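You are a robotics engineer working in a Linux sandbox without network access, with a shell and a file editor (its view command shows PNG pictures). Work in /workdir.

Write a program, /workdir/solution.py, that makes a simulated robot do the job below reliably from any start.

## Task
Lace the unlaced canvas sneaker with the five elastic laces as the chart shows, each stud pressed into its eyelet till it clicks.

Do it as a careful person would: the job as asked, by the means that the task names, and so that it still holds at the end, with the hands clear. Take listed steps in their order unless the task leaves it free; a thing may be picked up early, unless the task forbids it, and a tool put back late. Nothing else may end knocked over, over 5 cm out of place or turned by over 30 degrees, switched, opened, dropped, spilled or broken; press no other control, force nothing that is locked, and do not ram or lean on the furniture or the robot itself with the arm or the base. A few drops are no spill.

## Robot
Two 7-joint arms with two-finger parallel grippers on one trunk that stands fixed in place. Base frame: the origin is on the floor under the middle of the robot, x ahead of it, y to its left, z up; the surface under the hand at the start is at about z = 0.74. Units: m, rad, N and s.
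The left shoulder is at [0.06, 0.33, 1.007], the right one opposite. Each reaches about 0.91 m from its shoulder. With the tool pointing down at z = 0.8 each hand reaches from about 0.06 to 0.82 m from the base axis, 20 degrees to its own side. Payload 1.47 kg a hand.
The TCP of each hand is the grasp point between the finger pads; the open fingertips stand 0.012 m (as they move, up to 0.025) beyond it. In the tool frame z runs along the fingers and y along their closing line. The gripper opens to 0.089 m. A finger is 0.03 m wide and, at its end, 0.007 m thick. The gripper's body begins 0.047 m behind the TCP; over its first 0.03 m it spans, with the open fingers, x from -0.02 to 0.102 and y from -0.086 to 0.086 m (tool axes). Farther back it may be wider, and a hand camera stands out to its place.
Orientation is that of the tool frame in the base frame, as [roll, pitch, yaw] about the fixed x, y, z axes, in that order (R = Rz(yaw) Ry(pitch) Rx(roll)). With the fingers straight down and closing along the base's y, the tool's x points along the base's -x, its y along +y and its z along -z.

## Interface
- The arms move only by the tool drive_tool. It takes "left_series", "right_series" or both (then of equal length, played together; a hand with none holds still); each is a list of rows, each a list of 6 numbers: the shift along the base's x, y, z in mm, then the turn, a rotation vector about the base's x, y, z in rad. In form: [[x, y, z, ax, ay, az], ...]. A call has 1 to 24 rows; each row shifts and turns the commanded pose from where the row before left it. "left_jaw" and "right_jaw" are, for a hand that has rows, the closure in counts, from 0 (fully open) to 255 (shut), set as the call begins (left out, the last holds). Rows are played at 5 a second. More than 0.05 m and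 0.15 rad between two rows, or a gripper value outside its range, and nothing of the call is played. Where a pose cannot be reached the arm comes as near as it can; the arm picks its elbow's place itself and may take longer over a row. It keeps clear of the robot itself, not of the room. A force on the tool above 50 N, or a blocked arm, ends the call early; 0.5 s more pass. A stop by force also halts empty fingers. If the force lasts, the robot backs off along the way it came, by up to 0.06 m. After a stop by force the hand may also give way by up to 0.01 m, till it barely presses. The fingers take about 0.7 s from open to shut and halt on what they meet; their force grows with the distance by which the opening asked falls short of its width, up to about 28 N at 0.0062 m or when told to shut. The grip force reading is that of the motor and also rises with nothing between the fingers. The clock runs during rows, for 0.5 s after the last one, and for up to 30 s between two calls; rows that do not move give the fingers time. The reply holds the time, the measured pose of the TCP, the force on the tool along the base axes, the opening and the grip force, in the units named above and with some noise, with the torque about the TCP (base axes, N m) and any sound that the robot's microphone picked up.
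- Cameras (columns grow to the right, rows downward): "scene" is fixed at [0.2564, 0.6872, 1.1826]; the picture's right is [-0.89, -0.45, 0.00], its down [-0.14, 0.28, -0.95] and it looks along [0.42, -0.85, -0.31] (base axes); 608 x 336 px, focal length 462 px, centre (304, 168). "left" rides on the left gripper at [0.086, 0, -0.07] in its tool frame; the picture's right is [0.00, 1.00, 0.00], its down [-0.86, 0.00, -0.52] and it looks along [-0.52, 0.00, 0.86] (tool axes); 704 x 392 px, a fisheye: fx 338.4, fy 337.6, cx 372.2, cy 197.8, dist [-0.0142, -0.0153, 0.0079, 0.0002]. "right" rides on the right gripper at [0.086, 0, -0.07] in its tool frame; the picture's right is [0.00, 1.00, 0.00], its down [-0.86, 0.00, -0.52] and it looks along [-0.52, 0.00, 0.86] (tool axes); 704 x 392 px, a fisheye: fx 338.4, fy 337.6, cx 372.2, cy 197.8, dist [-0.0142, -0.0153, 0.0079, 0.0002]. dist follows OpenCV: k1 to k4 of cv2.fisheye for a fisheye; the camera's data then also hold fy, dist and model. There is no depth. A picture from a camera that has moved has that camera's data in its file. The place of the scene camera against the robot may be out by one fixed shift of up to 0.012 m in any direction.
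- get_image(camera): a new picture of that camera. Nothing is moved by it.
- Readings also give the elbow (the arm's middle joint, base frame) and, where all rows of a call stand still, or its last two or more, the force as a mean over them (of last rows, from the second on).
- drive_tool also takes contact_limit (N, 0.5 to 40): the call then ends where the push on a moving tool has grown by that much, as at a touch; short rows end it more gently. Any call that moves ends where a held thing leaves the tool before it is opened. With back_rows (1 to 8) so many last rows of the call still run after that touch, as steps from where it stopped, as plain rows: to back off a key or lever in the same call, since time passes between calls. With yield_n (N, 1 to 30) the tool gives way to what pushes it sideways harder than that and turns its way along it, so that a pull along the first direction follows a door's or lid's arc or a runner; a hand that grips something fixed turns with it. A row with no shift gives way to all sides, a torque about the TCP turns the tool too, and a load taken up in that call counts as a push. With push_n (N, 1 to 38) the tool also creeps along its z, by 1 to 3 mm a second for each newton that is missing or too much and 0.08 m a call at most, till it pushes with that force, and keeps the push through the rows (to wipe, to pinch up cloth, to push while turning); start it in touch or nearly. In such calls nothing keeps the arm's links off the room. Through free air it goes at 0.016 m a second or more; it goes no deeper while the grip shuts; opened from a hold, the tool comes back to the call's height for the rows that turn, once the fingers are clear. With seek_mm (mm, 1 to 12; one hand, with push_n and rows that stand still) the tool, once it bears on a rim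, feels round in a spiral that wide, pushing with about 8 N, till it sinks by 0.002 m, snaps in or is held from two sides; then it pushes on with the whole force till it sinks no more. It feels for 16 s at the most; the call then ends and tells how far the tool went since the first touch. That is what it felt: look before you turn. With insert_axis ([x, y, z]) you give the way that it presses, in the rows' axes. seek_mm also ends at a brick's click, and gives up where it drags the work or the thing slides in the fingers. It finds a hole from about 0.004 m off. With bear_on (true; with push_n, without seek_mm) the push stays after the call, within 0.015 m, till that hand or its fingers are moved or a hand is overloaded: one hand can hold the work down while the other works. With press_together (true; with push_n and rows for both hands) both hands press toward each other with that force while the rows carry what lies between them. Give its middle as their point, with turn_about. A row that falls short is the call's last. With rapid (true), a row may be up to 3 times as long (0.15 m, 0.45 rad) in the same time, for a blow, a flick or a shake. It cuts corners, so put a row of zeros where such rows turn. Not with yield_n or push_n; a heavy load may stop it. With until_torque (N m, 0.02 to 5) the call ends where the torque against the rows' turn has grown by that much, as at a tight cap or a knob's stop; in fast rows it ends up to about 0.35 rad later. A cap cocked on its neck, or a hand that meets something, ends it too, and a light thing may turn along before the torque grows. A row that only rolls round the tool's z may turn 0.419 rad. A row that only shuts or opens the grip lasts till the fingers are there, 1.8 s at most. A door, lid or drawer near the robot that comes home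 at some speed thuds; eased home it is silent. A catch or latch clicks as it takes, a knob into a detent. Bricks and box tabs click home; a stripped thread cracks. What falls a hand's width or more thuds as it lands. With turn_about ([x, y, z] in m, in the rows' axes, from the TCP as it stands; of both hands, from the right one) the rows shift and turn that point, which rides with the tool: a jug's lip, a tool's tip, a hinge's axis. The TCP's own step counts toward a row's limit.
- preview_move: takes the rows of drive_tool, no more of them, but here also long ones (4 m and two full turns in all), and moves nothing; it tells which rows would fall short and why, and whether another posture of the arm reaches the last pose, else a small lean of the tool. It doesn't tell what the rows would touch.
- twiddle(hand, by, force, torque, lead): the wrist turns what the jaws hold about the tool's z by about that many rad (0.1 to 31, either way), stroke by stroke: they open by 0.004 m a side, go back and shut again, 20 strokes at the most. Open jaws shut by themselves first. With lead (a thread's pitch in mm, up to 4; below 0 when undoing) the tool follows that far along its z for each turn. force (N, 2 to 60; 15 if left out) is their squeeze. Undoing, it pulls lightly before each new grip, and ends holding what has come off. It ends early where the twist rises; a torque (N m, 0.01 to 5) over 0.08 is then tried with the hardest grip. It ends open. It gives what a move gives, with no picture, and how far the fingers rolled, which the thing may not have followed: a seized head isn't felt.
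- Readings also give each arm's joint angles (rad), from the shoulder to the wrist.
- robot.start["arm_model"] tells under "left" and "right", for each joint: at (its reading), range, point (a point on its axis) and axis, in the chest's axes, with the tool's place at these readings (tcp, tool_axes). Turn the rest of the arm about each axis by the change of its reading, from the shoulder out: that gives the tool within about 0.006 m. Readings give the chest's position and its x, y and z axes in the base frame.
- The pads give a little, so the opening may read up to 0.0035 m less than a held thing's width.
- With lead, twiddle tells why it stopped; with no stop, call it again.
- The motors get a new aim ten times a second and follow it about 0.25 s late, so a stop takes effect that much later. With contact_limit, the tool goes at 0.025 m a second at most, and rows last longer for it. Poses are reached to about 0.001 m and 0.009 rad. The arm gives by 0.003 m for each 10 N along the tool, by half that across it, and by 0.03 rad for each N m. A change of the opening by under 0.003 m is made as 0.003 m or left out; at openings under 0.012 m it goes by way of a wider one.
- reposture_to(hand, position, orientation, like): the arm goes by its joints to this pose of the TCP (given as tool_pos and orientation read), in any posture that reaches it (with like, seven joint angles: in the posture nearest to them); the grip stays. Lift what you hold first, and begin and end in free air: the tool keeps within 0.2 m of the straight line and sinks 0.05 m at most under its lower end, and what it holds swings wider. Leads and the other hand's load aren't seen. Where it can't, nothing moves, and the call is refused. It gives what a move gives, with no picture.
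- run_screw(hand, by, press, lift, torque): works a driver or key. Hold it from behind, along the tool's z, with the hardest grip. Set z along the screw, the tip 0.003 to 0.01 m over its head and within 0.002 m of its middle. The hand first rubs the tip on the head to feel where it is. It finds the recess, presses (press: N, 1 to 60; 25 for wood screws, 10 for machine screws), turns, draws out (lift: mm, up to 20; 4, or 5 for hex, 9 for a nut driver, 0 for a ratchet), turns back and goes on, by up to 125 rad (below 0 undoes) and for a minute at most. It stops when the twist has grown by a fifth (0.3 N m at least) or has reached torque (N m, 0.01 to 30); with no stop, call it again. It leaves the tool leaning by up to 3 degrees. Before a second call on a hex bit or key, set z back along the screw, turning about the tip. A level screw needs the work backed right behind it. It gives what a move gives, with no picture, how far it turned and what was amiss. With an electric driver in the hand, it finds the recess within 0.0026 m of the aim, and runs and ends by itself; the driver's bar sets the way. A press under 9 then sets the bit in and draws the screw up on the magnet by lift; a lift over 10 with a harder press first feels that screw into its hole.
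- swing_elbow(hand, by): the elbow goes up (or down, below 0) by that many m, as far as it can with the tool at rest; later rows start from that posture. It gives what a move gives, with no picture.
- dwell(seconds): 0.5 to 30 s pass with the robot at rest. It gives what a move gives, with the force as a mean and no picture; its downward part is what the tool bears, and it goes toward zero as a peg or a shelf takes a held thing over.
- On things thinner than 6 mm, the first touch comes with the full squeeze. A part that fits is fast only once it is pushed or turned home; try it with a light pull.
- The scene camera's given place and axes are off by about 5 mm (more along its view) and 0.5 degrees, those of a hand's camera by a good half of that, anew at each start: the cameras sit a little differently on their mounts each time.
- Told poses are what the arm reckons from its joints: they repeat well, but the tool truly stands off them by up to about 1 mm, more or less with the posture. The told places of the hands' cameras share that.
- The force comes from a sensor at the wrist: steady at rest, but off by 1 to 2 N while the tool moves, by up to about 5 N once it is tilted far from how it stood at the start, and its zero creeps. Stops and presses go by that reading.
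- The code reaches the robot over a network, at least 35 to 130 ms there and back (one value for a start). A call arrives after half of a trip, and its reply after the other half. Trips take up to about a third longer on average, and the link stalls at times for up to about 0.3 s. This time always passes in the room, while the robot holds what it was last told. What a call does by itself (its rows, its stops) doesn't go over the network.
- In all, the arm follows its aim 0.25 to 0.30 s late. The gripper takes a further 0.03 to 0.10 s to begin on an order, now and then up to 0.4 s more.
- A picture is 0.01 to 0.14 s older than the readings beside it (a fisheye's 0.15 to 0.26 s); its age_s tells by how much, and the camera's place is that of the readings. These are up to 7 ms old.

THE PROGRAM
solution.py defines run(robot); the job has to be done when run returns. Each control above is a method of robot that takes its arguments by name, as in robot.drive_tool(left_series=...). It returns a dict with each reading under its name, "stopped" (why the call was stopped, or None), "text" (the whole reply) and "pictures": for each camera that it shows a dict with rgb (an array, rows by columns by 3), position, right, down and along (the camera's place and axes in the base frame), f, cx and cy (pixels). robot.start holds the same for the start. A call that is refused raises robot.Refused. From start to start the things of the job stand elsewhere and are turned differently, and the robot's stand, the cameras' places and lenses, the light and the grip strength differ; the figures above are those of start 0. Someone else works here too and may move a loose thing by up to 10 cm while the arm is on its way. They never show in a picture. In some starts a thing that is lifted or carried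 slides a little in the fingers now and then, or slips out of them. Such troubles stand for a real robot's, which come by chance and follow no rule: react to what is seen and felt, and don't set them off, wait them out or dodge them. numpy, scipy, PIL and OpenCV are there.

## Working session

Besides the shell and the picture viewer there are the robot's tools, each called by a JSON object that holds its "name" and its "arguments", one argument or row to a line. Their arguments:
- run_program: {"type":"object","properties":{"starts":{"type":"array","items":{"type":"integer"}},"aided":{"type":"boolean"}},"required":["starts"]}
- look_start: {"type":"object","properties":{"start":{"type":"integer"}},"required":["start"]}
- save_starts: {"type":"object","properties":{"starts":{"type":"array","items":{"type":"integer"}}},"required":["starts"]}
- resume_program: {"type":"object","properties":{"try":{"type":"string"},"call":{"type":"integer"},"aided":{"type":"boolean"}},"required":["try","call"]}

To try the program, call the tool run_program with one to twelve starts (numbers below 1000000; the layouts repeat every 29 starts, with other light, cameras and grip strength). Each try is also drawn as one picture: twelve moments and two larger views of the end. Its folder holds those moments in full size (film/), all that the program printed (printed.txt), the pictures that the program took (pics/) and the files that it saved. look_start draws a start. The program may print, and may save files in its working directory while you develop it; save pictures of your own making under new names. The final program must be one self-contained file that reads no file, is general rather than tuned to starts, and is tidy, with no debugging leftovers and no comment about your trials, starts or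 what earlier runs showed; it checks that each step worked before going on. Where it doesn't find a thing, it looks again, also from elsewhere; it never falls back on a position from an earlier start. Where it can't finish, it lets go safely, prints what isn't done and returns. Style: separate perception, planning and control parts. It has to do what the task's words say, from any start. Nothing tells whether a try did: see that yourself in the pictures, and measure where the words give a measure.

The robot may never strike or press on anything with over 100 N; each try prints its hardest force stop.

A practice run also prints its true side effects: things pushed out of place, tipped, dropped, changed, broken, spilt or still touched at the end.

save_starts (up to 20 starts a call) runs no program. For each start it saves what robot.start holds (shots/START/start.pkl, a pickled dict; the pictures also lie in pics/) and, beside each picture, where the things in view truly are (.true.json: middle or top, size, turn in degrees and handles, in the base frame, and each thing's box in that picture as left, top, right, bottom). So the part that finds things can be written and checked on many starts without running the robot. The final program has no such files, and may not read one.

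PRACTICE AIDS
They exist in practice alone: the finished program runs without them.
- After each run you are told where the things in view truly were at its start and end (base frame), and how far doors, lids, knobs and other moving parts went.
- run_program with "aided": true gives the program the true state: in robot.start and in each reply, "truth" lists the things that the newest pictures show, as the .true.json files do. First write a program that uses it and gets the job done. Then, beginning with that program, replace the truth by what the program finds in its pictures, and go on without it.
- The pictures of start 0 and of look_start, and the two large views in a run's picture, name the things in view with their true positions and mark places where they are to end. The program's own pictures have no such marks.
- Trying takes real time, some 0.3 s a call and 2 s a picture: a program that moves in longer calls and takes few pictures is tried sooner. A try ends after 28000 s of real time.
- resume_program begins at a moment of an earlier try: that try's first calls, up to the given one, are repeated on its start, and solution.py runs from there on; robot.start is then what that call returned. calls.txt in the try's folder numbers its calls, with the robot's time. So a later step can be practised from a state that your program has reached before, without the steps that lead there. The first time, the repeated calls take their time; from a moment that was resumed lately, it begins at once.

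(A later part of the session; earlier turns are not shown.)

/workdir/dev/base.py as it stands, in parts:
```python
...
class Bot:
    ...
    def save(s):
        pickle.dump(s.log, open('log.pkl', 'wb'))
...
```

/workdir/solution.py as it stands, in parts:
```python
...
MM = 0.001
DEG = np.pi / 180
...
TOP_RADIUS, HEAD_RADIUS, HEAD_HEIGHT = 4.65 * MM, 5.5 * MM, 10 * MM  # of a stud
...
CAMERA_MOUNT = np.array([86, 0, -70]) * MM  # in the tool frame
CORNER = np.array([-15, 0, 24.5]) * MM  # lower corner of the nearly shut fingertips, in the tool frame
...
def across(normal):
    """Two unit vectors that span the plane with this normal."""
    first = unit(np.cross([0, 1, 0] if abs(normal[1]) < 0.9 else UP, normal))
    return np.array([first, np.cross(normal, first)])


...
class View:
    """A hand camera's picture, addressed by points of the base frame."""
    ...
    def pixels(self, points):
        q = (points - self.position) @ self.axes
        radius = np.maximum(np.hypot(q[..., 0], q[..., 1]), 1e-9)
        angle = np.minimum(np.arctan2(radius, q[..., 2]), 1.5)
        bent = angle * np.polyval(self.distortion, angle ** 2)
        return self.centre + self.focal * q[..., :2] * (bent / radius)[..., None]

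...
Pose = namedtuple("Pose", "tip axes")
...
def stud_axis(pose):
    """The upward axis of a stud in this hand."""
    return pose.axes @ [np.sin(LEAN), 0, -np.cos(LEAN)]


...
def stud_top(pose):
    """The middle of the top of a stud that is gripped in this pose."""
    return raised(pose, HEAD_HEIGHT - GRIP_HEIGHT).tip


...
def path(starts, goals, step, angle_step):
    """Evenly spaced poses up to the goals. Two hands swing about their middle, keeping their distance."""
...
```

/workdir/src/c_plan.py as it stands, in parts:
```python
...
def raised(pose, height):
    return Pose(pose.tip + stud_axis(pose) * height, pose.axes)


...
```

```bash
cd /workdir; cat src/e_job.py
```

```text
# ------------------------------------------------------------------- the job

HOME = overhead(0.50, (0.22, -0.22), 0.22)
LOOKOUTS = (overhead(0.60, (0.12, -0.11), 0.19), overhead(0.68, (0.07, -0.16), 0.21),
            overhead(0.54, (0.19, -0.04), 0.21), overhead(0.58, (0.02, -0.21), 0.24))

# Places to look for the shoe from with a lace in the hands: to its left, and above the travel height.
SIGHTS = ((0, 0), (0, 0), (0, 0.07), (0.06, 0.07), (-0.06, 0.07), (0, 0), (0, 0))

# Force (N) and the fingertips' offset ahead and aside (mm): nearly straight first, then rocking a stud that sticks.
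ROCKING = ((-1.5, 0), (0, 1), (0, -1), (0.5, 0))
PRESSES = [(5, 0, 0), (10, 0, 0), (13, -0.4, 0), (16, -0.8, 0), (18, -0.8, 0),
           *((force, *offset) for force in (20, 26, 32, 38) for offset in ROCKING)]


class Job:
    """The steps of the job, and what is known of the shoe, the holder and the laces."""

    def __init__(self, robot):
        self.arms = Arms(robot)
        self.shoe = self.holder = None
        self.filled = []
        self.taken_at = None

    def attempt(self, step, *args, tries=4):
        """Do a step, starting it afresh from above if it goes wrong."""
        for _ in range(tries - 1):
            try:
                return step(*args)
            except Trouble:
                note(None, 'TROUBLE', __import__('sys').exc_info()[1])
                self.arms.rise()
        return step(*args)

    def prepare(self):
        """Lean the hands, and learn from the fingertips how each camera sits on its mount."""
        arms = self.arms
        arms.go({hand: Pose(np.array([0.45, 0.26 * SIDE[hand], TABLE + 0.27]), arms.aim[hand].axes) for hand in HANDS},
                dict.fromkeys(HANDS, JAW_READY))
        arms.elbows_out(HOME)
        unknown = set(HANDS)
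        for poses in (HOME, *LOOKOUTS):
            arms.go(poses)
            for hand in sorted(unknown):
                note('calib')
                arms.camera_offset[hand] = np.zeros(3)
                arms.camera_offset[hand], score = camera_offset(arms.look(hand), *arms.tool(hand), arms.gap(hand))
                note(None, 'offset', hand, arms.camera_offset[hand] / MM, score)
                if score > 0.3:
                    unknown.remove(hand)
            if not unknown:
                return
        raise Trouble("the fingertips do not show in the pictures")

    def survey(self):
        """Look for the shoe from one lookout after the other. Yields the pictures of each that shows it."""
        arms = self.arms
        for lookout in LOOKOUTS:
            arms.move(lookout, dict.fromkeys(HANDS, JAW_WIDE))
            arms.elbows_out(lookout)
            note('survey')
            views = [arms.look(hand) for hand in HANDS]
            shoe, score = find_shoe(views, self.filled, self.shoe)
            note(None, 'shoe', shoe, score)
            if score > 0.7:
                self.shoe = shoe
                yield views

    def find_laces(self):
        """Find the shoe and the holder. Gives the slots that hold a lace."""
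        for views in self.survey():
            holder, score, slots = find_holder(views, self.holder)
            note(None, 'holder', holder, score, slots)
            if score > 0.5 and slots:
                self.holder = holder
                return slots
        raise Trouble("the shoe or the next lace cannot be found")

    def centre_on_studs(self, grips, reach):
        """The grips, corrected by where each hand sees its stud in the holder."""
        centred = {}
        for hand, grip in grips.items():
            top = stud_top(grip)
            found, score = locate_resting(self.arms.look(hand), top, reach)
            note(None, 'rest', hand, (found - top) / MM, score, 'tip', (self.arms.pose(hand).tip - grip.tip) / MM)
            if score < 0.4:
                raise Trouble("no stud shows under the %s hand" % hand)
            centred[hand] = Pose(grip.tip + found - top, grip.axes)
        return centred

    def take_lace(self):
        """Lift a lace out of the holder, a stud in each hand."""
        arms, slots = self.arms, self.find_laces()
        grips, room = plan_pick(self.holder, slots, self.shoe)
        note(None, 'pick room', room / MM)
        if room < -2 * MM:
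            raise Trouble("the hands cannot get at any lace")
        arms.go(at_height(grips, TRAVEL_HEIGHT), dict.fromkeys(HANDS, JAW_READY))
        note('holder')
        self.centre_on_studs({"left": grips["left"]}, 8 * MM)
        arms.go(shifted(grips, UP * 22 * MM), contact_limit=8)
        note('hover')
        grips = self.centre_on_studs(grips, 8 * MM)
        arms.jaws(HANDS, JAW_SHUT)
        for hand, grip in grips.items():
            arms.gauge(hand, stud_top(grip))
        arms.jaws(HANDS, JAW_READY)
        arms.go(grips, step=6 * MM, rest=3)
        note('down')
        grips = self.centre_on_studs(grips, 2 * MM)
        arms.settle(grips)
        note(None, 'grip err', [(arms.pose(hand).tip - grips[hand].tip) @ grips[hand].axes / MM for hand in HANDS])
        arms.jaws(HANDS, JAW_SHUT)
        note(None, 'gaps', [arms.gap(hand) for hand in HANDS])
        if arms.hold_studs():
            arms.move(shifted(arms.aim, UP * 15 * MM), step=4 * MM, rest=1)
        if not arms.hold_studs():
            arms.move(grips, contact_limit=6)
            arms.jaws(HANDS, JAW_READY)
            raise Trouble("the fingers have no hold of a stud")
        self.taken_at = grips
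        arms.rise()

    def sight_eyelets(self, keys):
        """Carry the lace over the shoe, following it if it has been moved. Gives the free eyelets each hand sees."""
        arms, expected = self.arms, self.shoe
        for aside, higher in SIGHTS:
            if not arms.hold_studs():
                raise Trouble("a stud has slipped out of the fingers")
            behind = shifted(plan_place(expected, keys), expected.vector([-0.055, aside, 0]))
            arms.go(at_height(behind, TRAVEL_HEIGHT + higher), step=0.02, angle_step=0.08, rest=3)
            note('sight')
            views = {hand: arms.look(hand) for hand in HANDS}
            shoe, score = find_shoe(views.values(), self.filled, self.shoe)
            note(None, 'shoe', shoe, score)
            if score < 0.5:
                continue
            seen = {hand: free_eyelets(view, align_shoe(view, shoe, self.filled), self.filled)
                    for hand, view in views.items()}
            if displacement(expected, shoe) < 10 * MM and all(seen.values()):
                self.shoe = fit_shoe(seen["left"] + seen["right"], shoe)
                return seen
            expected = shoe
        raise Trouble("the shoe's free eyelets cannot be found")

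    def take_aim(self, keys):
        """The poses that put each held stud on its eyelet. Each hand goes by its own camera."""
        arms, seen = self.arms, self.sight_eyelets(keys)
        places, landmarks = plan_place(self.shoe, keys), 0
        arms.go({hand: raised(place, 38 * MM) for hand, place in places.items()}, step=0.015)
        for hand, place in places.items():
            note('above')
            view, pose = arms.look(hand), arms.pose(hand)
            shoe = fit_shoe(seen[hand], self.shoe)
            closer = free_eyelets(view, shoe, self.filled)
            landmarks += len(closer) + len(seated_studs(view, shoe, self.filled))
            shoe = fit_shoe(seen[hand] + closer, shoe)
            top = stud_top(pose)
            found, score = locate_held(view, top, stud_axis(pose), stud_ahead(pose))
            off = (found - top) @ stud_ahead(pose) if score > 0.25 else 0
            note(None, 'fit', hand, shoe, len(seen[hand]), len(closer), 'held', off / MM, score, arms.gap(hand), landmarks)
            places[hand] = Pose(shoe_eyelet(shoe, keys[hand])[0] - stud_ahead(place) * off, place.axes)
        if not arms.hold_studs():
            raise Trouble("a stud has slipped out of the fingers")
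        if landmarks < 4:
            raise Trouble("the shoe is no longer where it was")
        return places

    def set_stud(self, hand, place):
        """Feel the held stud's pin into its eyelet. Gives where it went in, and whether it has clicked already."""
        arms, axis = self.arms, stud_axis(place)
        plane, misses = across(axis), []
        while len(misses) < 12:
            spot = place.tip + next_landing(misses) @ plane
            arms.go({hand: Pose(spot + axis * 16.5 * MM, place.axes)}, step=2 * MM)
            zero, clicks = arms.force(hand), arms.clicks
            touch = arms.touch_down(hand, spot, axis, zero, 3 * MM)
            if not arms.holds(hand):
                raise Trouble("a stud has slipped out of the fingers")
            misses.append(plane @ (arms.pose(hand).tip - place.tip))
            note(None, 'touch', hand, touch / MM, (arms.force(hand) - zero) @ axis, (arms.pose(hand).tip - place.tip - axis * touch) / MM)
            for wanted in (8, 12):
                height, force = arms.push(hand, spot, axis, zero, wanted, 0.5 * MM, yielding=True)
                note(None, 'set', hand, height / MM, force, (arms.pose(hand).tip - place.tip - axis * height) / MM, arms.clicks - clicks)
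                if arms.clicks > clicks:
                    break
            spot = arms.pose(hand).tip - axis * height
            arms.push(hand, spot, axis, zero, 1.5, 0, yielding=True)
            if arms.clicks > clicks or touch - height > 0.45 * MM:
                return Pose(spot, place.axes), arms.clicks > clicks
        raise Trouble("the %s stud does not find its eyelet" % hand)

    def set_first_stud(self, keys):
        """Aim both studs and set the left one; until then the shoe is free, and both can be aimed anew."""
        places = self.take_aim(keys)
        self.arms.go({hand: raised(place, 20 * MM) for hand, place in places.items()}, step=5 * MM, rest=0)
        places["left"], clicked = self.set_stud("left", places["left"])
        self.taken_at = None
        return places, {"left": clicked}

    def press(self, hand, place):
        """Press on a stud with the shut fingertips, harder and harder. True once it clicks."""
        arms, axis = self.arms, stud_axis(place)
        arms.go({hand: raised(place, 18 * MM)}, step=2.5 * MM)
        zero, clicks = arms.force(hand), arms.clicks
        for wanted, ahead, aside in PRESSES:
            spot = place.tip + (stud_ahead(place) * ahead + place.axes[:, 1] * aside) * MM
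            height, force = arms.push(hand, spot, axis, zero, wanted, (2 if wanted < 10 else 0.3) * MM)
            note(None, 'press', hand, height / MM, force, (arms.pose(hand).tip - place.tip - axis * height) @ np.c_[stud_ahead(place), place.axes[:, 1]] / MM)
            if arms.clicks > clicks or arms.reading["stopped"] or height < 7 * MM:
                break
        note(None, 'snap', arms.clicks - clicks, arms.reading["stopped"])
        arms.move({hand: raised(place, 24 * MM)}, step=6 * MM, rest=1)
        return arms.clicks > clicks

    def click_stud(self, hand, place):
        """See where a stud that is set in its eyelet stands, and press it home."""
        arms, head = self.arms, raised(place, 11 * MM).tip
        for _ in range(3):
            note('set')
            found, score = locate_standing(arms.look(hand), head, stud_axis(place), 3 * MM)
            note(None, 'standing', hand, (found - head) / MM, score)
            arms.jaws([hand], JAW_SHUT)
            if self.press(hand, Pose(place.tip + (found - head if score > 0.25 else 0), place.axes)):
                return
            arms.jaws([hand], JAW_LOOSE)
        raise Trouble("the %s stud does not click" % hand)

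    def lace(self, rows):
        """Take a lace from the holder and fasten it in these rows."""
        arms = self.arms
        keys = {hand: (row, SIDE[hand]) for hand, row in zip(HANDS, rows)}
        self.attempt(self.take_lace)
        places, clicked = self.attempt(self.set_first_stud, keys)
        places["right"], clicked["right"] = self.set_stud("right", places["right"])
        arms.jaws(HANDS, JAW_LOOSE)
        arms.go({hand: raised(place, 24 * MM) for hand, place in places.items()}, step=4 * MM)
        for hand in HANDS:
            if not clicked[hand]:
                self.click_stud(hand, places[hand])
        self.filled += keys.values()
        arms.rise()

    def inspect(self):
        """Make sure that the shoe shows a stud in every eyelet."""
        for views in self.survey():
            note(None, 'final', [len(seated_studs(view, self.shoe, EYELETS)) for view in views])
            if not any(free_eyelets(view, align_shoe(view, self.shoe, []), []) for view in views):
                return
        raise Trouble("the shoe does not show a stud in every eyelet")

    def withdraw(self):
        """Lay a lace that is still carried back where it was taken, let go, and take the hands clear."""
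        arms = self.arms
        if self.taken_at:
            arms.rise()
            arms.move(at_height(self.taken_at, TRAVEL_HEIGHT))
            arms.move(self.taken_at, contact_limit=6)
        arms.jaws(HANDS, JAW_LOOSE)
        arms.rise()
        arms.move(HOME)


def run(robot):
    job = Job(robot)
    try:
        job.prepare()
        for rows in CHART:
            job.lace(rows)
        job.inspect()
        print("All five laces are in, and each stud has clicked.")
    except (Trouble, robot.Refused) as trouble:
        print("Not done: %s. %d of %d laces were fastened." % (trouble, len(job.filled) // 2, len(CHART)))
        note(None, 'GAVE UP', trouble)
    job.withdraw()
```

```bash
cd /workdir; cat dev/rec.py; ls runs/041_start330; grep -n "" runs/041_start330/notes.txt | sed -n 60,260p | cut -c1-200
```

```text
import pickle as _pk, traceback as _tb
_TAG = ['']; _LOG = []; _OUT = []; _LAST = [None]
def _f(a):
    if isinstance(a, Place): return '(%.4f %.4f %.1f)' % (a.x, a.y, a.heading/DEG)
    if isinstance(a, np.ndarray): return '['+' '.join('%.2f' % x for x in a.ravel())+']'
    if isinstance(a, (list, tuple)): return '['+' '.join(_f(x) for x in a)+']'
    if isinstance(a, (float, np.floating)): return '%.4f' % a if abs(a) < 0.03 else '%.2f' % a
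    return str(a)
def note(tag, *a):
    if tag: _TAG[0] = tag
    if a: _OUT.append('%6.1f ' % _LAST[0]['time_s']+' '.join(_f(x) for x in a))
class _Rec:
    def __init__(s, robot):
        s._r = robot; s.start = robot.start; s.Refused = robot.Refused; _LAST[0] = robot.start; s.n = 0
    def __getattr__(s, name):
        def f(**k):
            r = getattr(s._r, name)(**k); s.n += 1
            if name == 'get_image':
                p = dict(r['pictures'][k['camera']]); p.update(tag=_TAG[0], cam=k['camera'], truth=r.get('truth'), call=s.n,
                    read={a: b for a, b in _LAST[0].items() if a not in ('pictures', 'arm_model')})
                _LOG.append(p); note(None, '   pic', len(_LOG)-1, _TAG[0], k['camera'], 'call', s.n)
            elif 'left_tool_pos' in r:
                _LAST[0] = r
                x = [l for l in r['text'].split('\n') if not l.startswith(('left', 'right', 'chest', 'time', 'stops so far'))]
                if x: note(None, '   call', s.n, x)
            return r
        return f
_run = run
def run(robot):
    try:
        _run(_Rec(robot))
    except Exception:
        _OUT.append(_tb.format_exc()); print(_tb.format_exc()[-250:])
    finally:
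        _pk.dump(_LOG, open('log.pkl', 'wb')); open('notes.txt', 'w').write('\n'.join(_OUT)+'\n')
calls.txt
film
film.png
log.pkl
notes.txt
pics
printed.txt
solution.py
60: 128.8 holder (0.7200 0.1120 -12.0) 0.87 [1 2 3 4]
61: 128.8 pick room 12.00
62: 134.5    pic 17 holder left call 92
63: 134.5 rest left [-0.70 -0.90 0.00] 1.00 tip [-0.21 -0.30 106.19]
64: 138.9    pic 18 hover left call 94
65: 138.9 rest left [-1.20 -1.60 0.00] 1.00 tip [-0.33 -0.20 22.09]
66: 138.9    pic 19 hover right call 95
67: 138.9 rest right [-1.30 -0.40 0.00] 1.00 tip [-0.04 -0.35 21.95]
68: 146.3 gauge left 0.05 0.36
69: 153.1 gauge right -0.20 1.12
70: 157.7    pic 20 down left call 109
71: 157.7 rest left [-0.20 0.30 0.00] 1.00 tip [-0.22 0.40 0.64]
72: 157.7    pic 21 down right call 110
73: 157.7 rest right [0.30 -0.10 0.00] 1.00 tip [0.06 -0.15 0.05]
74: 157.7 grip err [[0.47 0.04 -0.44] [-0.10 0.01 -0.23]]
75: 159.4 gaps [0.0117 0.0117]
76: 166.6    pic 22 sight left call 115
77: 166.6    pic 23 sight right call 116
78: 166.6 shoe (0.6900 -0.1040 -27.0) 0.95
79: 169.5    pic 24 above left call 118
80: 169.5 fit left (0.6891 -0.1046 -25.6) 5 3 held 3.70 0.32 0.0117 3
81: 169.5    pic 25 above right call 119
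82: 169.5 fit right (0.6890 -0.1025 -25.5) 6 3 held 0.0000 0.96 0.0117 8
83: 175.3 touch left 11.82 2.45 [-0.13 -1.11 0.09]
84: 176.9 set left 11.77 8.66 [-0.15 -1.03 0.09] 0
85: 178.3 set left 11.82 11.76 [-0.16 -1.04 0.09] 0
86: 184.7 touch left 11.91 2.27 [0.00 -0.35 0.02]
87: 186.3 set left 11.94 8.32 [-0.07 -0.25 0.03] 0
88: 187.7 set left 11.88 12.34 [-0.14 -0.16 0.04] 0
89: 195.7 touch left 11.73 4.94 [-0.05 2.42 -0.13]
90: 197.1 set left 11.80 8.14 [0.03 2.38 -0.14] 0
91: 198.5 set left 11.57 12.38 [-0.52 2.75 -0.05] 0
92: 205.1 touch left 11.75 2.40 [1.84 -0.59 -0.34]
93: 206.7 set left 11.70 8.21 [1.80 -0.51 -0.34] 0
94: 208.1 set left 11.75 12.06 [1.72 -0.48 -0.32] 0
95: 216.4 touch left 11.79 5.37 [-3.31 0.09 0.67]
96: 217.8 set left 11.66 8.62 [-3.48 0.18 0.70] 0
97: 219.2 set left 11.61 11.81 [-3.39 0.19 0.68] 0
98: 227.5 touch left 11.55 4.81 [2.61 1.89 -0.64]
99: 228.9 set left 11.61 8.80 [2.62 1.97 -0.65] 0
100: 230.3 set left 11.65 11.54 [2.52 2.05 -0.63] 0
101: 238.5 touch left 12.04 5.36 [-2.30 -4.20 0.71]
102: 239.9 set left 12.05 8.99 [-2.36 -4.14 0.72] 0
103: 241.3 set left 12.08 11.96 [-2.38 -4.11 0.72] 0
104: 249.1 touch left 11.51 4.57 [0.65 -3.89 0.09]
105: 250.5 set left 11.46 8.50 [0.53 -3.85 0.11] 0
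106: 251.9 set left 11.48 11.56 [0.52 -3.80 0.11] 0
107: 260.1 touch left 11.69 5.45 [-3.13 1.89 0.53]
108: 261.5 set left 11.63 8.55 [-3.18 1.87 0.54] 0
109: 262.9 set left 11.67 11.75 [-3.26 1.93 0.55] 0
110: 271.1 touch left 11.45 4.73 [3.15 -2.27 -0.51]
111: 272.5 set left 11.37 7.87 [3.16 -2.21 -0.52] 0
112: 273.9 set left 11.44 12.01 [3.01 -2.11 -0.49] 0
113: 282.1 touch left 11.68 4.11 [-3.06 -2.26 0.75]
114: 283.5 set left 11.61 8.28 [-3.06 -2.22 0.75] 0
115: 284.9 set left 11.66 12.41 [-3.08 -2.25 0.76] 0
116: 293.3 touch left 11.22 4.63 [-1.69 4.63 0.08]
117: 294.7 set left 11.32 8.28 [-1.64 4.71 0.06] 0
118: 296.1 set left 11.33 11.94 [-1.65 4.70 0.07] 0
119: 297.9 TROUBLE the left stud does not find its eyelet
120: 301.1    pic 26 sight left call 204
121: 301.1    pic 27 sight right call 205
122: 301.1 shoe (0.6880 -0.1040 -24.0) 0.93
123: 304.1    pic 28 above left call 207
124: 304.1 fit left (0.6886 -0.1044 -25.2) 6 3 held 0.0000 0.21 0.0113 3
125: 304.1    pic 29 above right call 208
126: 304.1 fit right (0.6882 -0.1023 -25.3) 6 3 held -0.10 0.94 0.0113 8
127: 311.3 touch left 11.21 4.01 [-0.77 -0.17 0.17]
128: 312.8 set left 11.14 8.47 [-0.87 -0.20 0.19] 0
129: 314.1 set left 10.87 12.25 [-1.02 0.10 0.20] 0
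130: 322.4 touch left 11.38 4.59 [1.28 1.17 -0.33]
131: 323.8 set left 11.17 8.04 [1.04 1.18 -0.28] 0
132: 325.2 set left 11.04 11.76 [0.94 1.30 -0.27] 0
133: 333.4 touch left 11.49 4.49 [1.23 -2.41 -0.11]
134: 334.8 set left 11.41 8.32 [1.17 -2.27 -0.10] 0
135: 336.2 set left 11.49 11.73 [1.13 -2.27 -0.10] 0
136: 344.5 touch left 11.41 3.93 [-2.50 2.53 0.36]
137: 345.9 set left 11.44 8.10 [-2.62 2.62 0.38] 0
138: 347.3 set left 11.42 11.88 [-2.64 2.63 0.38] 0
139: 355.5 touch left 11.49 4.62 [-2.17 -1.68 0.54]
140: 356.9 set left 11.57 7.53 [-2.24 -1.60 0.55] 0
141: 358.3 set left 11.55 12.52 [-2.18 -1.54 0.53] 0
142: 366.5 touch left 11.57 4.75 [3.38 -0.46 -0.66]
143: 367.9 set left 11.57 8.18 [3.32 -0.50 -0.65] 0
144: 369.3 set left 11.52 12.30 [3.28 -0.43 -0.64] 0
145: 377.8 touch left 11.29 4.89 [0.18 3.04 -0.22]
146: 379.1 set left 11.34 8.24 [0.16 2.99 -0.21] 0
147: 380.6 set left 11.28 11.07 [0.10 3.09 -0.20] 0
148: 388.8 touch left 11.34 4.37 [-3.69 0.42 0.72]
149: 390.2 set left 11.29 8.25 [-3.66 0.44 0.72] 0
150: 391.6 set left 11.16 11.47 [-3.60 0.40 0.71] 0
151: 399.9 touch left 11.04 4.68 [-2.17 -5.77 0.78]
152: 401.4 set left 11.04 8.07 [-2.16 -5.79 0.78] 0
153: 402.9 set left 10.99 12.21 [-2.21 -5.72 0.79] 0
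154: 411.6 touch left 11.21 4.43 [4.24 3.14 -1.05]
155: 413.1 set left 11.17 8.36 [4.26 3.12 -1.05] 0
156: 414.4 set left 11.42 11.42 [4.25 3.19 -1.05] 0
157: 422.9 touch left 11.67 5.11 [-0.20 -4.60 0.31]
158: 424.3 set left 11.60 8.27 [-0.22 -4.48 0.31] 0
159: 425.8 set left 11.31 11.36 [-0.43 -4.50 0.35] 0
160: 433.8 touch left 11.31 4.57 [2.39 -4.52 -0.22]
161: 435.2 set left 11.33 8.14 [2.42 -4.47 -0.22] 0
162: 436.6 set left 11.29 12.06 [2.31 -4.43 -0.21] 0
163: 438.6 TROUBLE the left stud does not find its eyelet
164: 442.0    pic 30 sight left call 296
165: 442.0    pic 31 sight right call 297
166: 442.0 shoe (0.6880 -0.1040 -24.0) 0.95
167: 445.1    pic 32 above left call 299
168: 445.1 fit left (0.6889 -0.1049 -24.7) 5 3 held 3.60 0.28 0.0113 3
169: 445.1    pic 33 above right call 300
170: 445.1 fit right (0.6885 -0.1027 -24.6) 6 3 held -0.20 0.94 0.0113 8
171: 452.2 touch left 11.19 3.31 [-0.12 -1.11 0.09]
172: 453.8 set left 11.20 8.53 [-0.15 -1.05 0.09] 0
173: 455.2 set left 11.15 12.40 [-0.23 -1.00 0.11] 0
174: 463.7 touch left 10.98 3.60 [-0.20 1.63 -0.06]
175: 465.3 set left 11.06 8.75 [-0.11 1.69 -0.08] 0
176: 466.7 set left 10.99 11.66 [-0.22 1.76 -0.06] 0
177: 474.9 touch left 10.90 4.28 [1.97 -0.51 -0.37]
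178: 476.3 set left 10.84 8.63 [1.97 -0.49 -0.37] 0
179: 477.7 set left 10.86 11.71 [1.91 -0.47 -0.36] 0
180: 486.0 touch left 11.16 5.20 [-3.25 -0.34 0.68]
181: 487.4 set left 11.19 8.21 [-3.28 -0.30 0.68] 0
182: 488.8 set left 11.10 12.29 [-3.46 -0.55 0.73] 0
183: 497.0 touch left 10.22 3.91 [2.42 3.66 -0.71]
184: 498.4 set left 10.25 8.14 [2.35 3.65 -0.70] 0
185: 499.8 set left 10.23 11.96 [2.26 3.75 -0.69] 0
186: 508.2 touch left 10.68 3.82 [-0.70 -3.52 0.36]
187: 509.6 set left 9.52 7.19 [-0.02 -3.39 0.21] 0
188: 511.1 set left 9.00 11.01 [0.46 -2.69 0.07] 0
189: 518.3 touch right 10.55 4.03 [0.28 -0.12 -0.05]
190: 519.7 set right 10.11 7.14 [0.37 -0.03 -0.04] 0
191: 521.1 set right 8.79 11.26 [-0.42 0.12 0.06] 0
192: 526.3    pic 34 set left call 353
193: 526.3 standing left [0.98 0.30 -0.22] 0.74
194: 531.4 press left 15.66 3.43 [0.85 0.67]
195: 533.0 press left 15.58 9.87 [0.69 0.71]
196: 534.4 press left 15.28 13.08 [-0.36 0.28]
197: 535.8 press left 14.62 15.19 [-0.50 0.24]
198: 537.2 press left 14.23 17.91 [-1.11 0.30]
199: 538.4    call 361 [heard: snap]
200: 538.4 press left 10.68 16.56 [-0.95 0.41]
201: 538.4 snap 1 None
202: 540.4    pic 35 set right call 363
203: 540.4 standing right [0.40 0.29 0.02] 0.79
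204: 545.2 press right 15.78 3.26 [-0.23 0.88]
205: 546.6 press right 15.56 9.64 [0.71 0.71]
206: 548.0 press right 15.36 12.26 [-0.13 0.63]
207: 549.4 press right 14.89 15.00 [-0.97 0.34]
208: 550.6    call 370 [heard: snap]
209: 550.6 press right 10.89 14.95 [-1.11 0.39]
210: 550.6 snap 1 None
211: 560.5    pic 36 survey left call 377
212: 560.5    pic 37 survey right call 378
213: 560.5 shoe (0.6880 -0.1020 -24.0) 0.99
214: 560.5 holder (0.7200 0.1120 -12.0) 0.81 [2 3 4]
215: 560.5 pick room 10.52
216: 565.9    pic 38 holder left call 380
217: 565.9 rest left [-0.50 -1.00 0.00] 1.00 tip [0.39 0.45 105.72]
218: 570.3    pic 39 hover left call 382
219: 570.3 rest left [-1.00 -1.50 0.00] 1.00 tip [0.09 -0.25 21.82]
220: 570.3    pic 40 hover right call 383
221: 570.3 rest right [-1.50 -0.30 0.00] 1.00 tip [0.19 0.35 21.35]
222: 577.6 gauge left 0.24 0.12
223: 584.5 gauge right -0.09 1.20
224: 589.0    pic 41 down left call 397
225: 589.0 rest left [0.00 -0.30 0.00] 1.00 tip [0.49 0.55 0.18]
226: 589.0    pic 42 down right call 398
227: 589.0 rest right [-0.20 0.10 0.00] 1.00 tip [0.39 0.95 -0.46]
228: 592.8 grip err [[-0.19 0.26 -0.05] [-0.42 -0.56 0.02]]
229: 594.4 gaps [0.0113 0.0117]
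230: 601.4    pic 43 sight left call 406
231: 601.4    pic 44 sight right call 407
232: 601.4 shoe (0.6880 -0.1040 -24.0) 0.94
233: 604.3    pic 45 above left call 409
234: 604.3 fit left (0.6884 -0.1042 -23.9) 4 2 held 0.70 0.45 0.0113 4
235: 604.3    pic 46 above right call 410
236: 604.3 fit right (0.6883 -0.1021 -23.6) 3 3 held 0.20 0.96 0.0117 9
237: 611.5 touch left 9.72 4.65 [-0.52 -0.19 0.12]
238: 612.9 set left 8.82 7.46 [-0.51 -0.28 0.12] 0
239: 614.2 set left 7.84 10.57 [-0.50 -0.42 0.13] 0
240: 620.2 touch right 10.13 2.20 [0.00 -0.27 -0.05]
241: 621.7 set right 8.87 6.41 [-0.63 -0.63 -0.07] 0
242: 623.1 set right 7.56 10.49 [-0.61 -0.56 -0.05] 0
243: 628.3    pic 47 set left call 427
244: 628.3 standing left [0.59 0.20 -0.13] 0.79
245: 633.4 press left 15.11 3.25 [0.02 0.22]
246: 635.0 press left 14.79 9.82 [-0.28 0.56]
247: 636.4 press left 14.52 12.41 [0.27 0.30]
248: 637.8    call 433 [heard: snap]
249: 637.8 press left 10.08 12.37 [-0.24 0.01]
250: 637.8 snap 1 None
251: 639.6    pic 48 set right call 435
252: 639.6 standing right [-0.00 -0.29 -0.06] 0.73
253: 644.5 press right 14.88 4.10 [0.20 -0.19]
254: 645.9 press right 14.78 8.72 [0.27 -0.16]
255: 647.3    call 440 [heard: snap]
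256: 647.3 press right 11.93 10.47 [-0.60 -0.14]
257: 647.3 snap 1 None
258: 656.5    pic 49 survey left call 447
259: 656.5    pic 50 survey right call 448
260: 656.5 shoe (0.6880 -0.1020 -24.0) 0.99
```

```bash
cd /workdir; cat dev/t8.py; cat dev/g.py
```

```text
import sys,glob,pickle,numpy as np
sys.path.insert(0,'/workdir')
from solution import *
from multiprocessing import Pool
def one(d):
    L=pickle.load(open(d+'/log.pkl','rb')); off={}
    for l in open(d+'/notes.txt'):
        p=l.replace('[',' ').replace(']',' ').split()
        if len(p)>5 and p[1]=='offset': off[p[2]]=np.array(p[3:6],float)*MM
    R=[];rng=np.random.default_rng(0)
    for p in [p for p in L if p['tag'] in('holder','hover','down')][:12]:
        h=p['cam']; t=np.array(p['read'][h+'_tool_pos']); A=Rotation.from_euler('xyz',p['read'][h+'_orientation']).as_matrix()
        pos=t+A@(CAMERA_MOUNT+off[h]); top=t+A@CORNER; top[2]=TABLE+BOARD+HEAD_HEIGHT
        v=View(p,pos); ref,_=locate_resting(v,top,8*MM)
        ang=np.arange(0,360,10)*DEG; ring=ref+8*MM*np.c_[np.cos(ang),np.sin(ang),0*ang]
        level=np.percentile(v.colours(ring).min(-1),60)
        # the same picture with the stud painted over by the wood around it
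        import cv2
        m=np.zeros(p['rgb'].shape[:2],np.uint8); c=ref+7*MM*np.c_[np.cos(ang),np.sin(ang),0*ang]
        cv2.fillConvexPoly(m,cv2.convexHull(np.vstack([v.pixels(c),v.pixels(c-UP*0.01)]).astype(np.int32)),1)
        empty=p['rgb'].copy(); wood=np.median(v.colours(ring),0)
        empty[m>0]=np.clip(wood+rng.normal(0,4,((m>0).sum(),3)),0,255)
        for target in (None,35,200,225,240):
            k=1 if target is None else target/level
            for pos_neg,img in ((1,p['rgb']),(0,empty)):
                q=dict(p); q['rgb']=np.clip(img*k+(rng.normal(0,3,img.shape) if k<1 else 0),0,255); w=View(q,pos)
                for g in (2,4,6,10):
                    f,s=best_disc(w,top,across(UP),8*MM,UP,TOP_RADIUS,lambda rgb:g*paleness(rgb))
                    R.append((target or 0,pos_neg,g,s,np.linalg.norm(f-ref)/MM,level,p['tag']=='holder'))
    return R
if __name__=='__main__':
    ds=sorted(glob.glob('runs/025*')+glob.glob('runs/024*')+glob.glob('runs/033*'))
    with Pool(4) as P: R=np.array(sum(P.map(one,ds),[]),float)
    print('board levels',np.percentile(R[:,5],[0,5,50,95,99,100]).round())
    for t in (0,35,200,225,240):
        for g in (2,4,6,10):
            a=R[(R[:,0]==t)&(R[:,2]==g)]; P_,N=a[a[:,1]==1],a[a[:,1]==0]
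            print(t,g,'stud score min/2%%/med %.2f %.2f %.2f'%(*np.percentile(P_[:,3],[0,2,50]),),'err med/98/max %.1f %.1f %.1f'%(*np.percentile(P_[:,4],[50,98,100]),),'| none med/98/max %.2f %.2f %.2f'%(*np.percentile(N[:,3],[50,98,100]),))
import glob,sys,numpy as np
for d in sorted(glob.glob(sys.argv[1])):
    L=[l.split() for l in open(d+'/notes.txt')]
    print(d, 'troubles', [' '.join(p) for p in L if len(p)>1 and (p[1]=='TROUBLE' or 'stopped' in ' '.join(p))])
    for h in ('left','right'):
        g=[p[4] for p in L if len(p)>4 and p[1]=='gauge' and p[2]==h]
        t=[p[3] for p in L if len(p)>4 and p[1]=='touch' and p[2]==h]
        c=[L[i-1][3] for i,p in enumerate(L) if len(p)>2 and p[1]=='snap' and L[i-1][2]==h]
        print('  ',h,'offset',*['%.1f'%float(x) for x in g],'| touch',*['%.1f'%float(x) for x in t],'| click',*['%.1f'%float(x) for x in c])
```

```bash
cd /workdir; sed -n 1,60p runs/041_start330/notes.txt | cut -c1-170; cat > dev/h1.py <<'EOF'
import sys,glob,pickle,numpy as np
sys.path.insert(0,'/workdir')
from solution import *
from PIL import Image, ImageDraw
def load(d):
    L=pickle.load(open(d+'/log.pkl','rb')); off={}
    for l in open(d+'/notes.txt'):
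        p=l.replace('[',' ').replace(']',' ').split()
        if len(p)>5 and p[1]=='offset': off[p[2]]=np.array(p[3:6],float)*MM
    return L,off
def view(p,off):
    h=p['cam']; t=np.array(p['read'][h+'_tool_pos']); A=Rotation.from_euler('xyz',p['read'][h+'_orientation']).as_matrix()
    return View(p,t+A@(CAMERA_MOUNT+off[h])),Pose(t+A@CORNER,A)
if __name__=='__main__':
    d=sys.argv[1]; idx=[int(a) for a in sys.argv[2:]]
    L,off=load(d); tiles=[]
    for i in idx:
        p=L[i]; v,pose=view(p,off); top=stud_top(pose); c=v.pixels(top)
        x0,y0=int(c[0])-50,int(c[1])-55; K=4
        im=Image.fromarray(p['rgb'][y0:y0+100,x0:x0+100]).resize((100*K,100*K),Image.BICUBIC); dr=ImageDraw.Draw(im)
        ang=np.arange(0,360,20)*DEG
        for q in v.pixels(top+TOP_RADIUS*np.c_[np.cos(ang),np.sin(ang)]@across(stud_axis(pose))):
            x,y=(q-[x0,y0]+0.5)*K; dr.ellipse([x-1,y-1,x+1,y+1],fill='red')
        dr.text((3,3),'%d %s %s'%(i,p['tag'],p['cam']),fill='yellow'); tiles.append(np.array(im))
    while len(tiles)%4: tiles.append(tiles[0]*0)
    Image.fromarray(np.vstack([np.hstack(tiles[i:i+4]) for i in range(0,len(tiles),4)])).save('dev/h1.png')
EOF
python3 dev/h1.py runs/041_start330 20 22 24 25 28 32 45 46
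```

```text
  13.7    pic 0 calib left call 6
  13.7 offset left [1.60 0.83 5.19] 0.90
  13.7    pic 1 calib right call 7
  13.7 offset right [-0.31 0.29 2.64] 0.78
  19.1    pic 2 survey left call 12
  19.1    pic 3 survey right call 13
  19.1 shoe (0.6880 -0.1020 -27.0) 0.96
  19.1 holder (0.7200 0.1120 -12.0) 0.95 [0 1 2 3 4]
  19.1 pick room 12.00
  25.2    pic 4 holder left call 15
  25.2 rest left [-0.80 -1.10 0.00] 1.00 tip [0.01 -0.28 106.58]
  29.6    pic 5 hover left call 17
  29.6 rest left [-1.30 -1.20 0.00] 1.00 tip [0.35 -0.04 22.36]
  29.6    pic 6 hover right call 18
  29.6 rest right [-1.40 -0.10 0.00] 1.00 tip [-0.09 0.33 21.82]
  37.2 gauge left -0.40 0.40
  43.8 gauge right -0.92 0.92
  48.5    pic 7 down left call 32
  48.5 rest left [0.10 0.20 0.00] 1.00 tip [-0.19 -0.18 0.09]
  48.5    pic 8 down right call 33
  48.5 rest right [-0.30 -0.20 0.00] 1.00 tip [0.03 0.56 -0.26]
  52.2 grip err [[0.35 0.22 0.21] [0.66 0.61 -0.70]]
  53.8 gaps [0.0117 0.0117]
  61.0    pic 9 sight left call 41
  61.0    pic 10 sight right call 42
  61.0 shoe (0.6880 -0.1040 -24.0) 0.84
  64.2    pic 11 above left call 44
  64.2 fit left (0.6893 -0.1043 -25.7) 7 4 held 1.80 0.30 0.0117 4
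  64.2    pic 12 above right call 45
  64.2 fit right (0.6892 -0.1026 -25.7) 6 4 held 0.30 0.93 0.0117 8
  70.1 touch left 11.40 2.53 [-0.11 0.35 0.00]
  71.7 set left 11.36 8.67 [-0.15 0.42 0.01] 0
  73.1 set left 11.42 11.40 [-0.26 0.46 0.03] 0
  79.7 touch left 11.24 2.85 [0.01 -1.93 0.11]
  81.3 set left 10.05 7.54 [0.42 -1.99 0.03] 0
  82.9 set left 9.02 11.22 [0.13 -2.38 0.11] 0
  88.9 touch right 11.24 2.56 [0.25 0.31 0.04]
  90.3 set right 9.97 6.12 [-0.36 -0.48 -0.06] 0
  91.8 set right 8.54 11.03 [-0.30 -0.30 -0.03] 0
  97.0    pic 13 set left call 67
  97.0 standing left [1.17 0.90 -0.29] 0.79
 101.8 press left 15.82 4.34 [0.15 0.80]
 103.4 press left 15.73 10.20 [0.38 0.75]
 104.8 press left 15.35 12.98 [-0.69 0.55]
 106.2 press left 14.97 15.23 [-0.44 0.63]
 107.6 press left 14.40 17.68 [-0.66 0.04]
 109.0    call 75 [heard: snap]
 109.0 press left 10.95 17.29 [-0.94 0.36]
 109.0 snap 1 None
 111.0    pic 14 set right call 77
 111.0 standing right [-0.60 -0.39 -0.03] 0.70
 116.0 press right 14.81 2.89 [-0.35 -0.47]
 117.6 press right 14.62 9.03 [0.33 -0.50]
 119.0    call 82 [heard: snap]
 119.0 press right 12.02 10.28 [-1.28 -0.11]
 119.0 snap 1 None
 128.8    pic 15 survey left call 89
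 128.8    pic 16 survey right call 90
 128.8 shoe (0.6880 -0.1020 -27.0) 0.98
 128.8 holder (0.7200 0.1120 -12.0) 0.87 [1 2 3 4]
```

View /workdir/dev/h1.png

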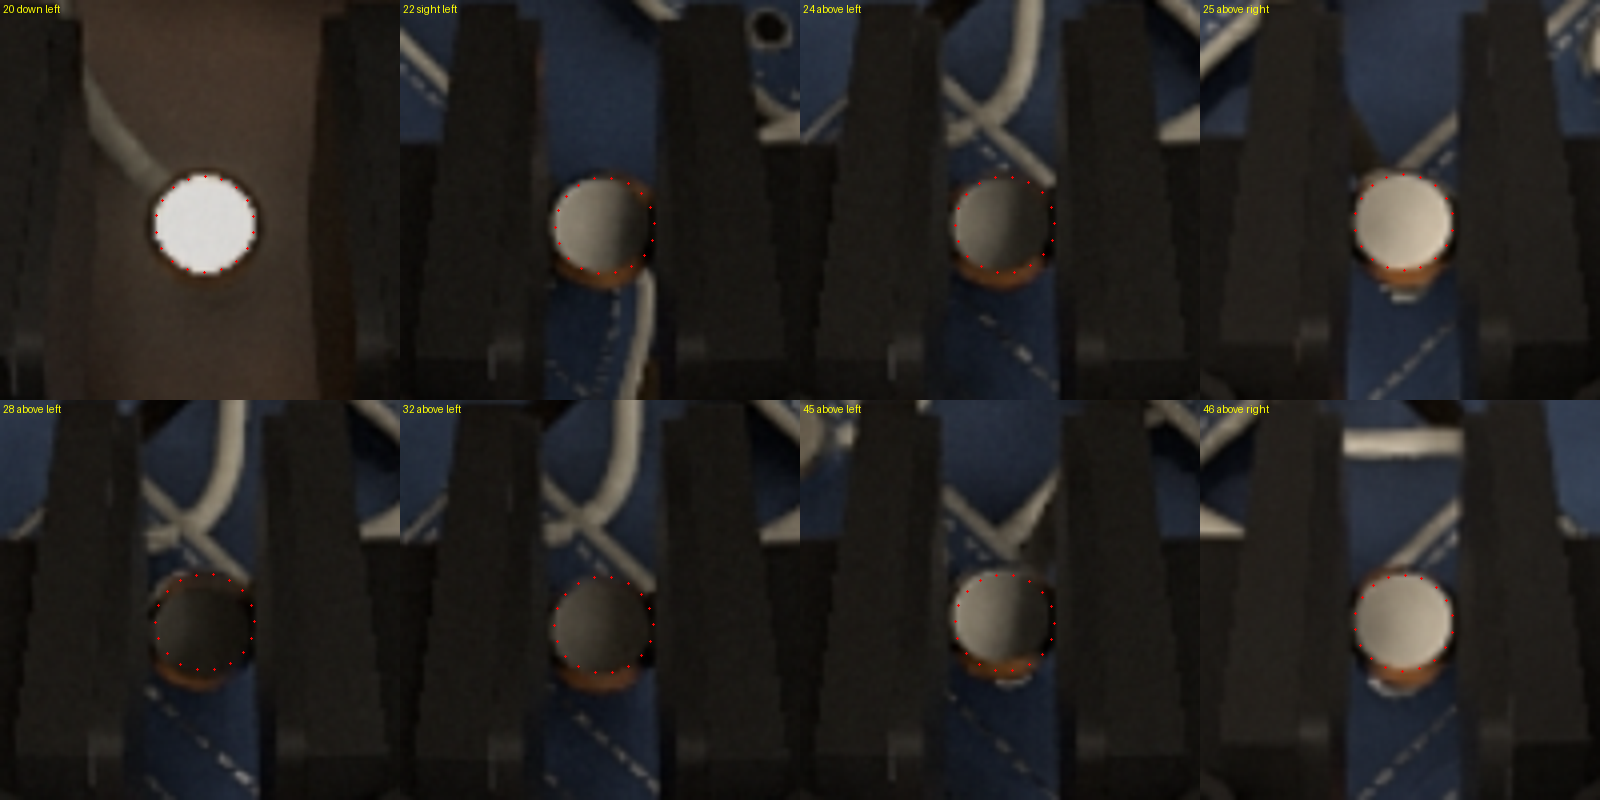

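```bash
cd /workdir; cat > dev/h2.py <<'EOF'
import glob,numpy as np,os
R=[]
for d in sorted(glob.glob('runs/*')):
    if not os.path.exists(d+'/notes.txt') or not os.path.exists(d+'/log.pkl'): continue
    L=[l.replace('[',' ').replace(']',' ').split() for l in open(d+'/notes.txt')]
    for i,p in enumerate(L):
        if len(p)>8 and p[1]=='fit' and 'held' in p:
            k=p.index('held')
            try: off,sc=float(p[k+1]),float(p[k+2])
            except: continue
            pic=L[i-1][2] if L[i-1][1]=='pic' else '?'
            R.append((d,p[2],pic,off,sc))
print(len(R), sorted(set(r[0][5:8] for r in R)))
a=np.array([r[3:] for r in R])
for lo,hi in((0,.25),(.25,.35),(.35,.45),(.45,.6),(.6,.8),(.8,1.01)):
    m=a[(a[:,1]>=lo)&(a[:,1]<hi)]
    if len(m): print(lo,hi,len(m),np.percentile(m[:,0],[0,2,25,50,75,98,100]).round(1))
for r in R:
    if abs(r[3])>1.2 or r[4]<0.4: print(r)
EOF
python3 dev/h2.py | cut -c1-200 | head -120
```

```text
659 ['021', '022', '023', '024', '025', '026', '027', '031', '033', '041']
0 0.25 10 [-0.8 -0.7  0.   0.   0.   0.   0. ]
0.25 0.35 21 [-1.2 -1.  -0.2  0.4  1.5  3.7  3.7]
0.35 0.45 20 [-2.9 -2.2 -0.8 -0.2  0.6  1.3  1.3]
0.45 0.6 89 [-1.  -1.  -0.3  0.1  0.3  1.2  1.3]
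0.6 0.8 189 [-1.2 -0.8 -0.4 -0.1  0.2  0.8  0.8]
0.8 1.01 330 [-1.1 -0.8 -0.3  0.   0.2  0.6  0.8]
('runs/021_start39', 'right', '?', 0.6, 0.26)
('runs/021_start39', 'right', '?', -0.9, 0.36)
('runs/021_start39', 'right', '?', 0.2, 0.33)
('runs/021_start56', 'right', '?', -1.2, 0.32)
('runs/022_start39', 'right', '?', -0.8, 0.14)
('runs/022_start39', 'right', '?', 0.1, 0.26)
('runs/022_start56', 'right', '?', -0.8, 0.34)
('runs/023_start104', 'left', '30', -0.8, 0.36)
('runs/023_start105', 'left', '11', 1.3, 0.56)
('runs/024_start114', 'right', '12', 0.0, 0.19)
('runs/024_start114', 'right', '25', 0.4, 0.33)
('runs/024_start114', 'right', '38', 0.0, 0.14)
('runs/024_start114', 'right', '51', -0.5, 0.34)
('runs/024_start114', 'right', '64', 1.5, 0.33)
('runs/024_start116', 'left', '24', 0.0, 0.21)
('runs/024_start119', 'left', '24', 0.2, 0.38)
('runs/025_start126', 'right', '12', 0.0, 0.22)
('runs/025_start126', 'right', '25', 0.9, 0.3)
('runs/025_start126', 'right', '38', 0.0, 0.19)
('runs/025_start126', 'right', '51', 1.3, 0.28)
('runs/025_start126', 'right', '64', 0.0, 0.24)
('runs/025_start127', 'left', '24', 0.0, 0.24)
('runs/025_start127', 'left', '37', 1.3, 0.33)
('runs/026_start114', 'right', '14', 0.8, 0.39)
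('runs/026_start114', 'right', '32', 1.8, 0.33)
('runs/026_start114', 'right', '50', 0.0, 0.09)
('runs/026_start114', 'right', '86', 2.2, 0.28)
('runs/026_start114', 'right', '90', 0.3, 0.32)
('runs/026_start114', 'right', '94', 0.1, 0.29)
('runs/026_start114', 'right', '98', -0.2, 0.31)
('runs/041_start213', 'right', '25', 1.3, 0.38)
('runs/041_start213', 'right', '38', -0.8, 0.29)
('runs/041_start230', 'right', '12', 1.3, 0.38)
('runs/041_start230', 'right', '38', -0.4, 0.33)
('runs/041_start272', 'left', '37', -2.9, 0.43)
('runs/041_start330', 'left', '11', 1.8, 0.3)
('runs/041_start330', 'left', '24', 3.7, 0.32)
('runs/041_start330', 'left', '28', 0.0, 0.21)
('runs/041_start330', 'left', '32', 3.6, 0.28)
```

```bash
cd /workdir; cat > dev/h3.py <<'EOF'
import sys; sys.path.insert(0,'/workdir/dev')
from h1 import *
d=sys.argv[1]; L,off=load(d); tiles=[]
for i in map(int,sys.argv[2:]):
    p=L[i]; v,pose=view(p,off); o='left' if p['cam']=='right' else 'right'
    t=np.array(p['read'][o+'_tool_pos']); A=Rotation.from_euler('xyz',p['read'][o+'_orientation']).as_matrix(); q=Pose(t+A@CORNER,A)
    c=v.pixels(q.tip); x0,y0=int(c[0])-65,max(0,int(c[1])-60); K=4
    im=Image.fromarray(np.clip(p['rgb'][y0:y0+130,x0:x0+130]*1.6,0,255).astype(np.uint8)).resize((130*K,130*K),Image.BICUBIC); dr=ImageDraw.Draw(im)
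    for h in (-3,-8,-13):
        x,y=(v.pixels(raised(q,h*MM).tip)-[x0,y0]+0.5)*K; dr.ellipse([x-2,y-2,x+2,y+2],fill='red')
    dr.text((3,3),'%d %s %s'%(i,p['tag'],p['cam']),fill='yellow'); tiles.append(np.array(im))
while len(tiles)%3: tiles.append(tiles[0]*0)
Image.fromarray(np.vstack([np.hstack(tiles[i:i+3]) for i in range(0,len(tiles),3)])).save('dev/h3.png')
EOF
python3 dev/h3.py runs/041_start330 25 29 33 23 27 31
```

```text
(no output)
```

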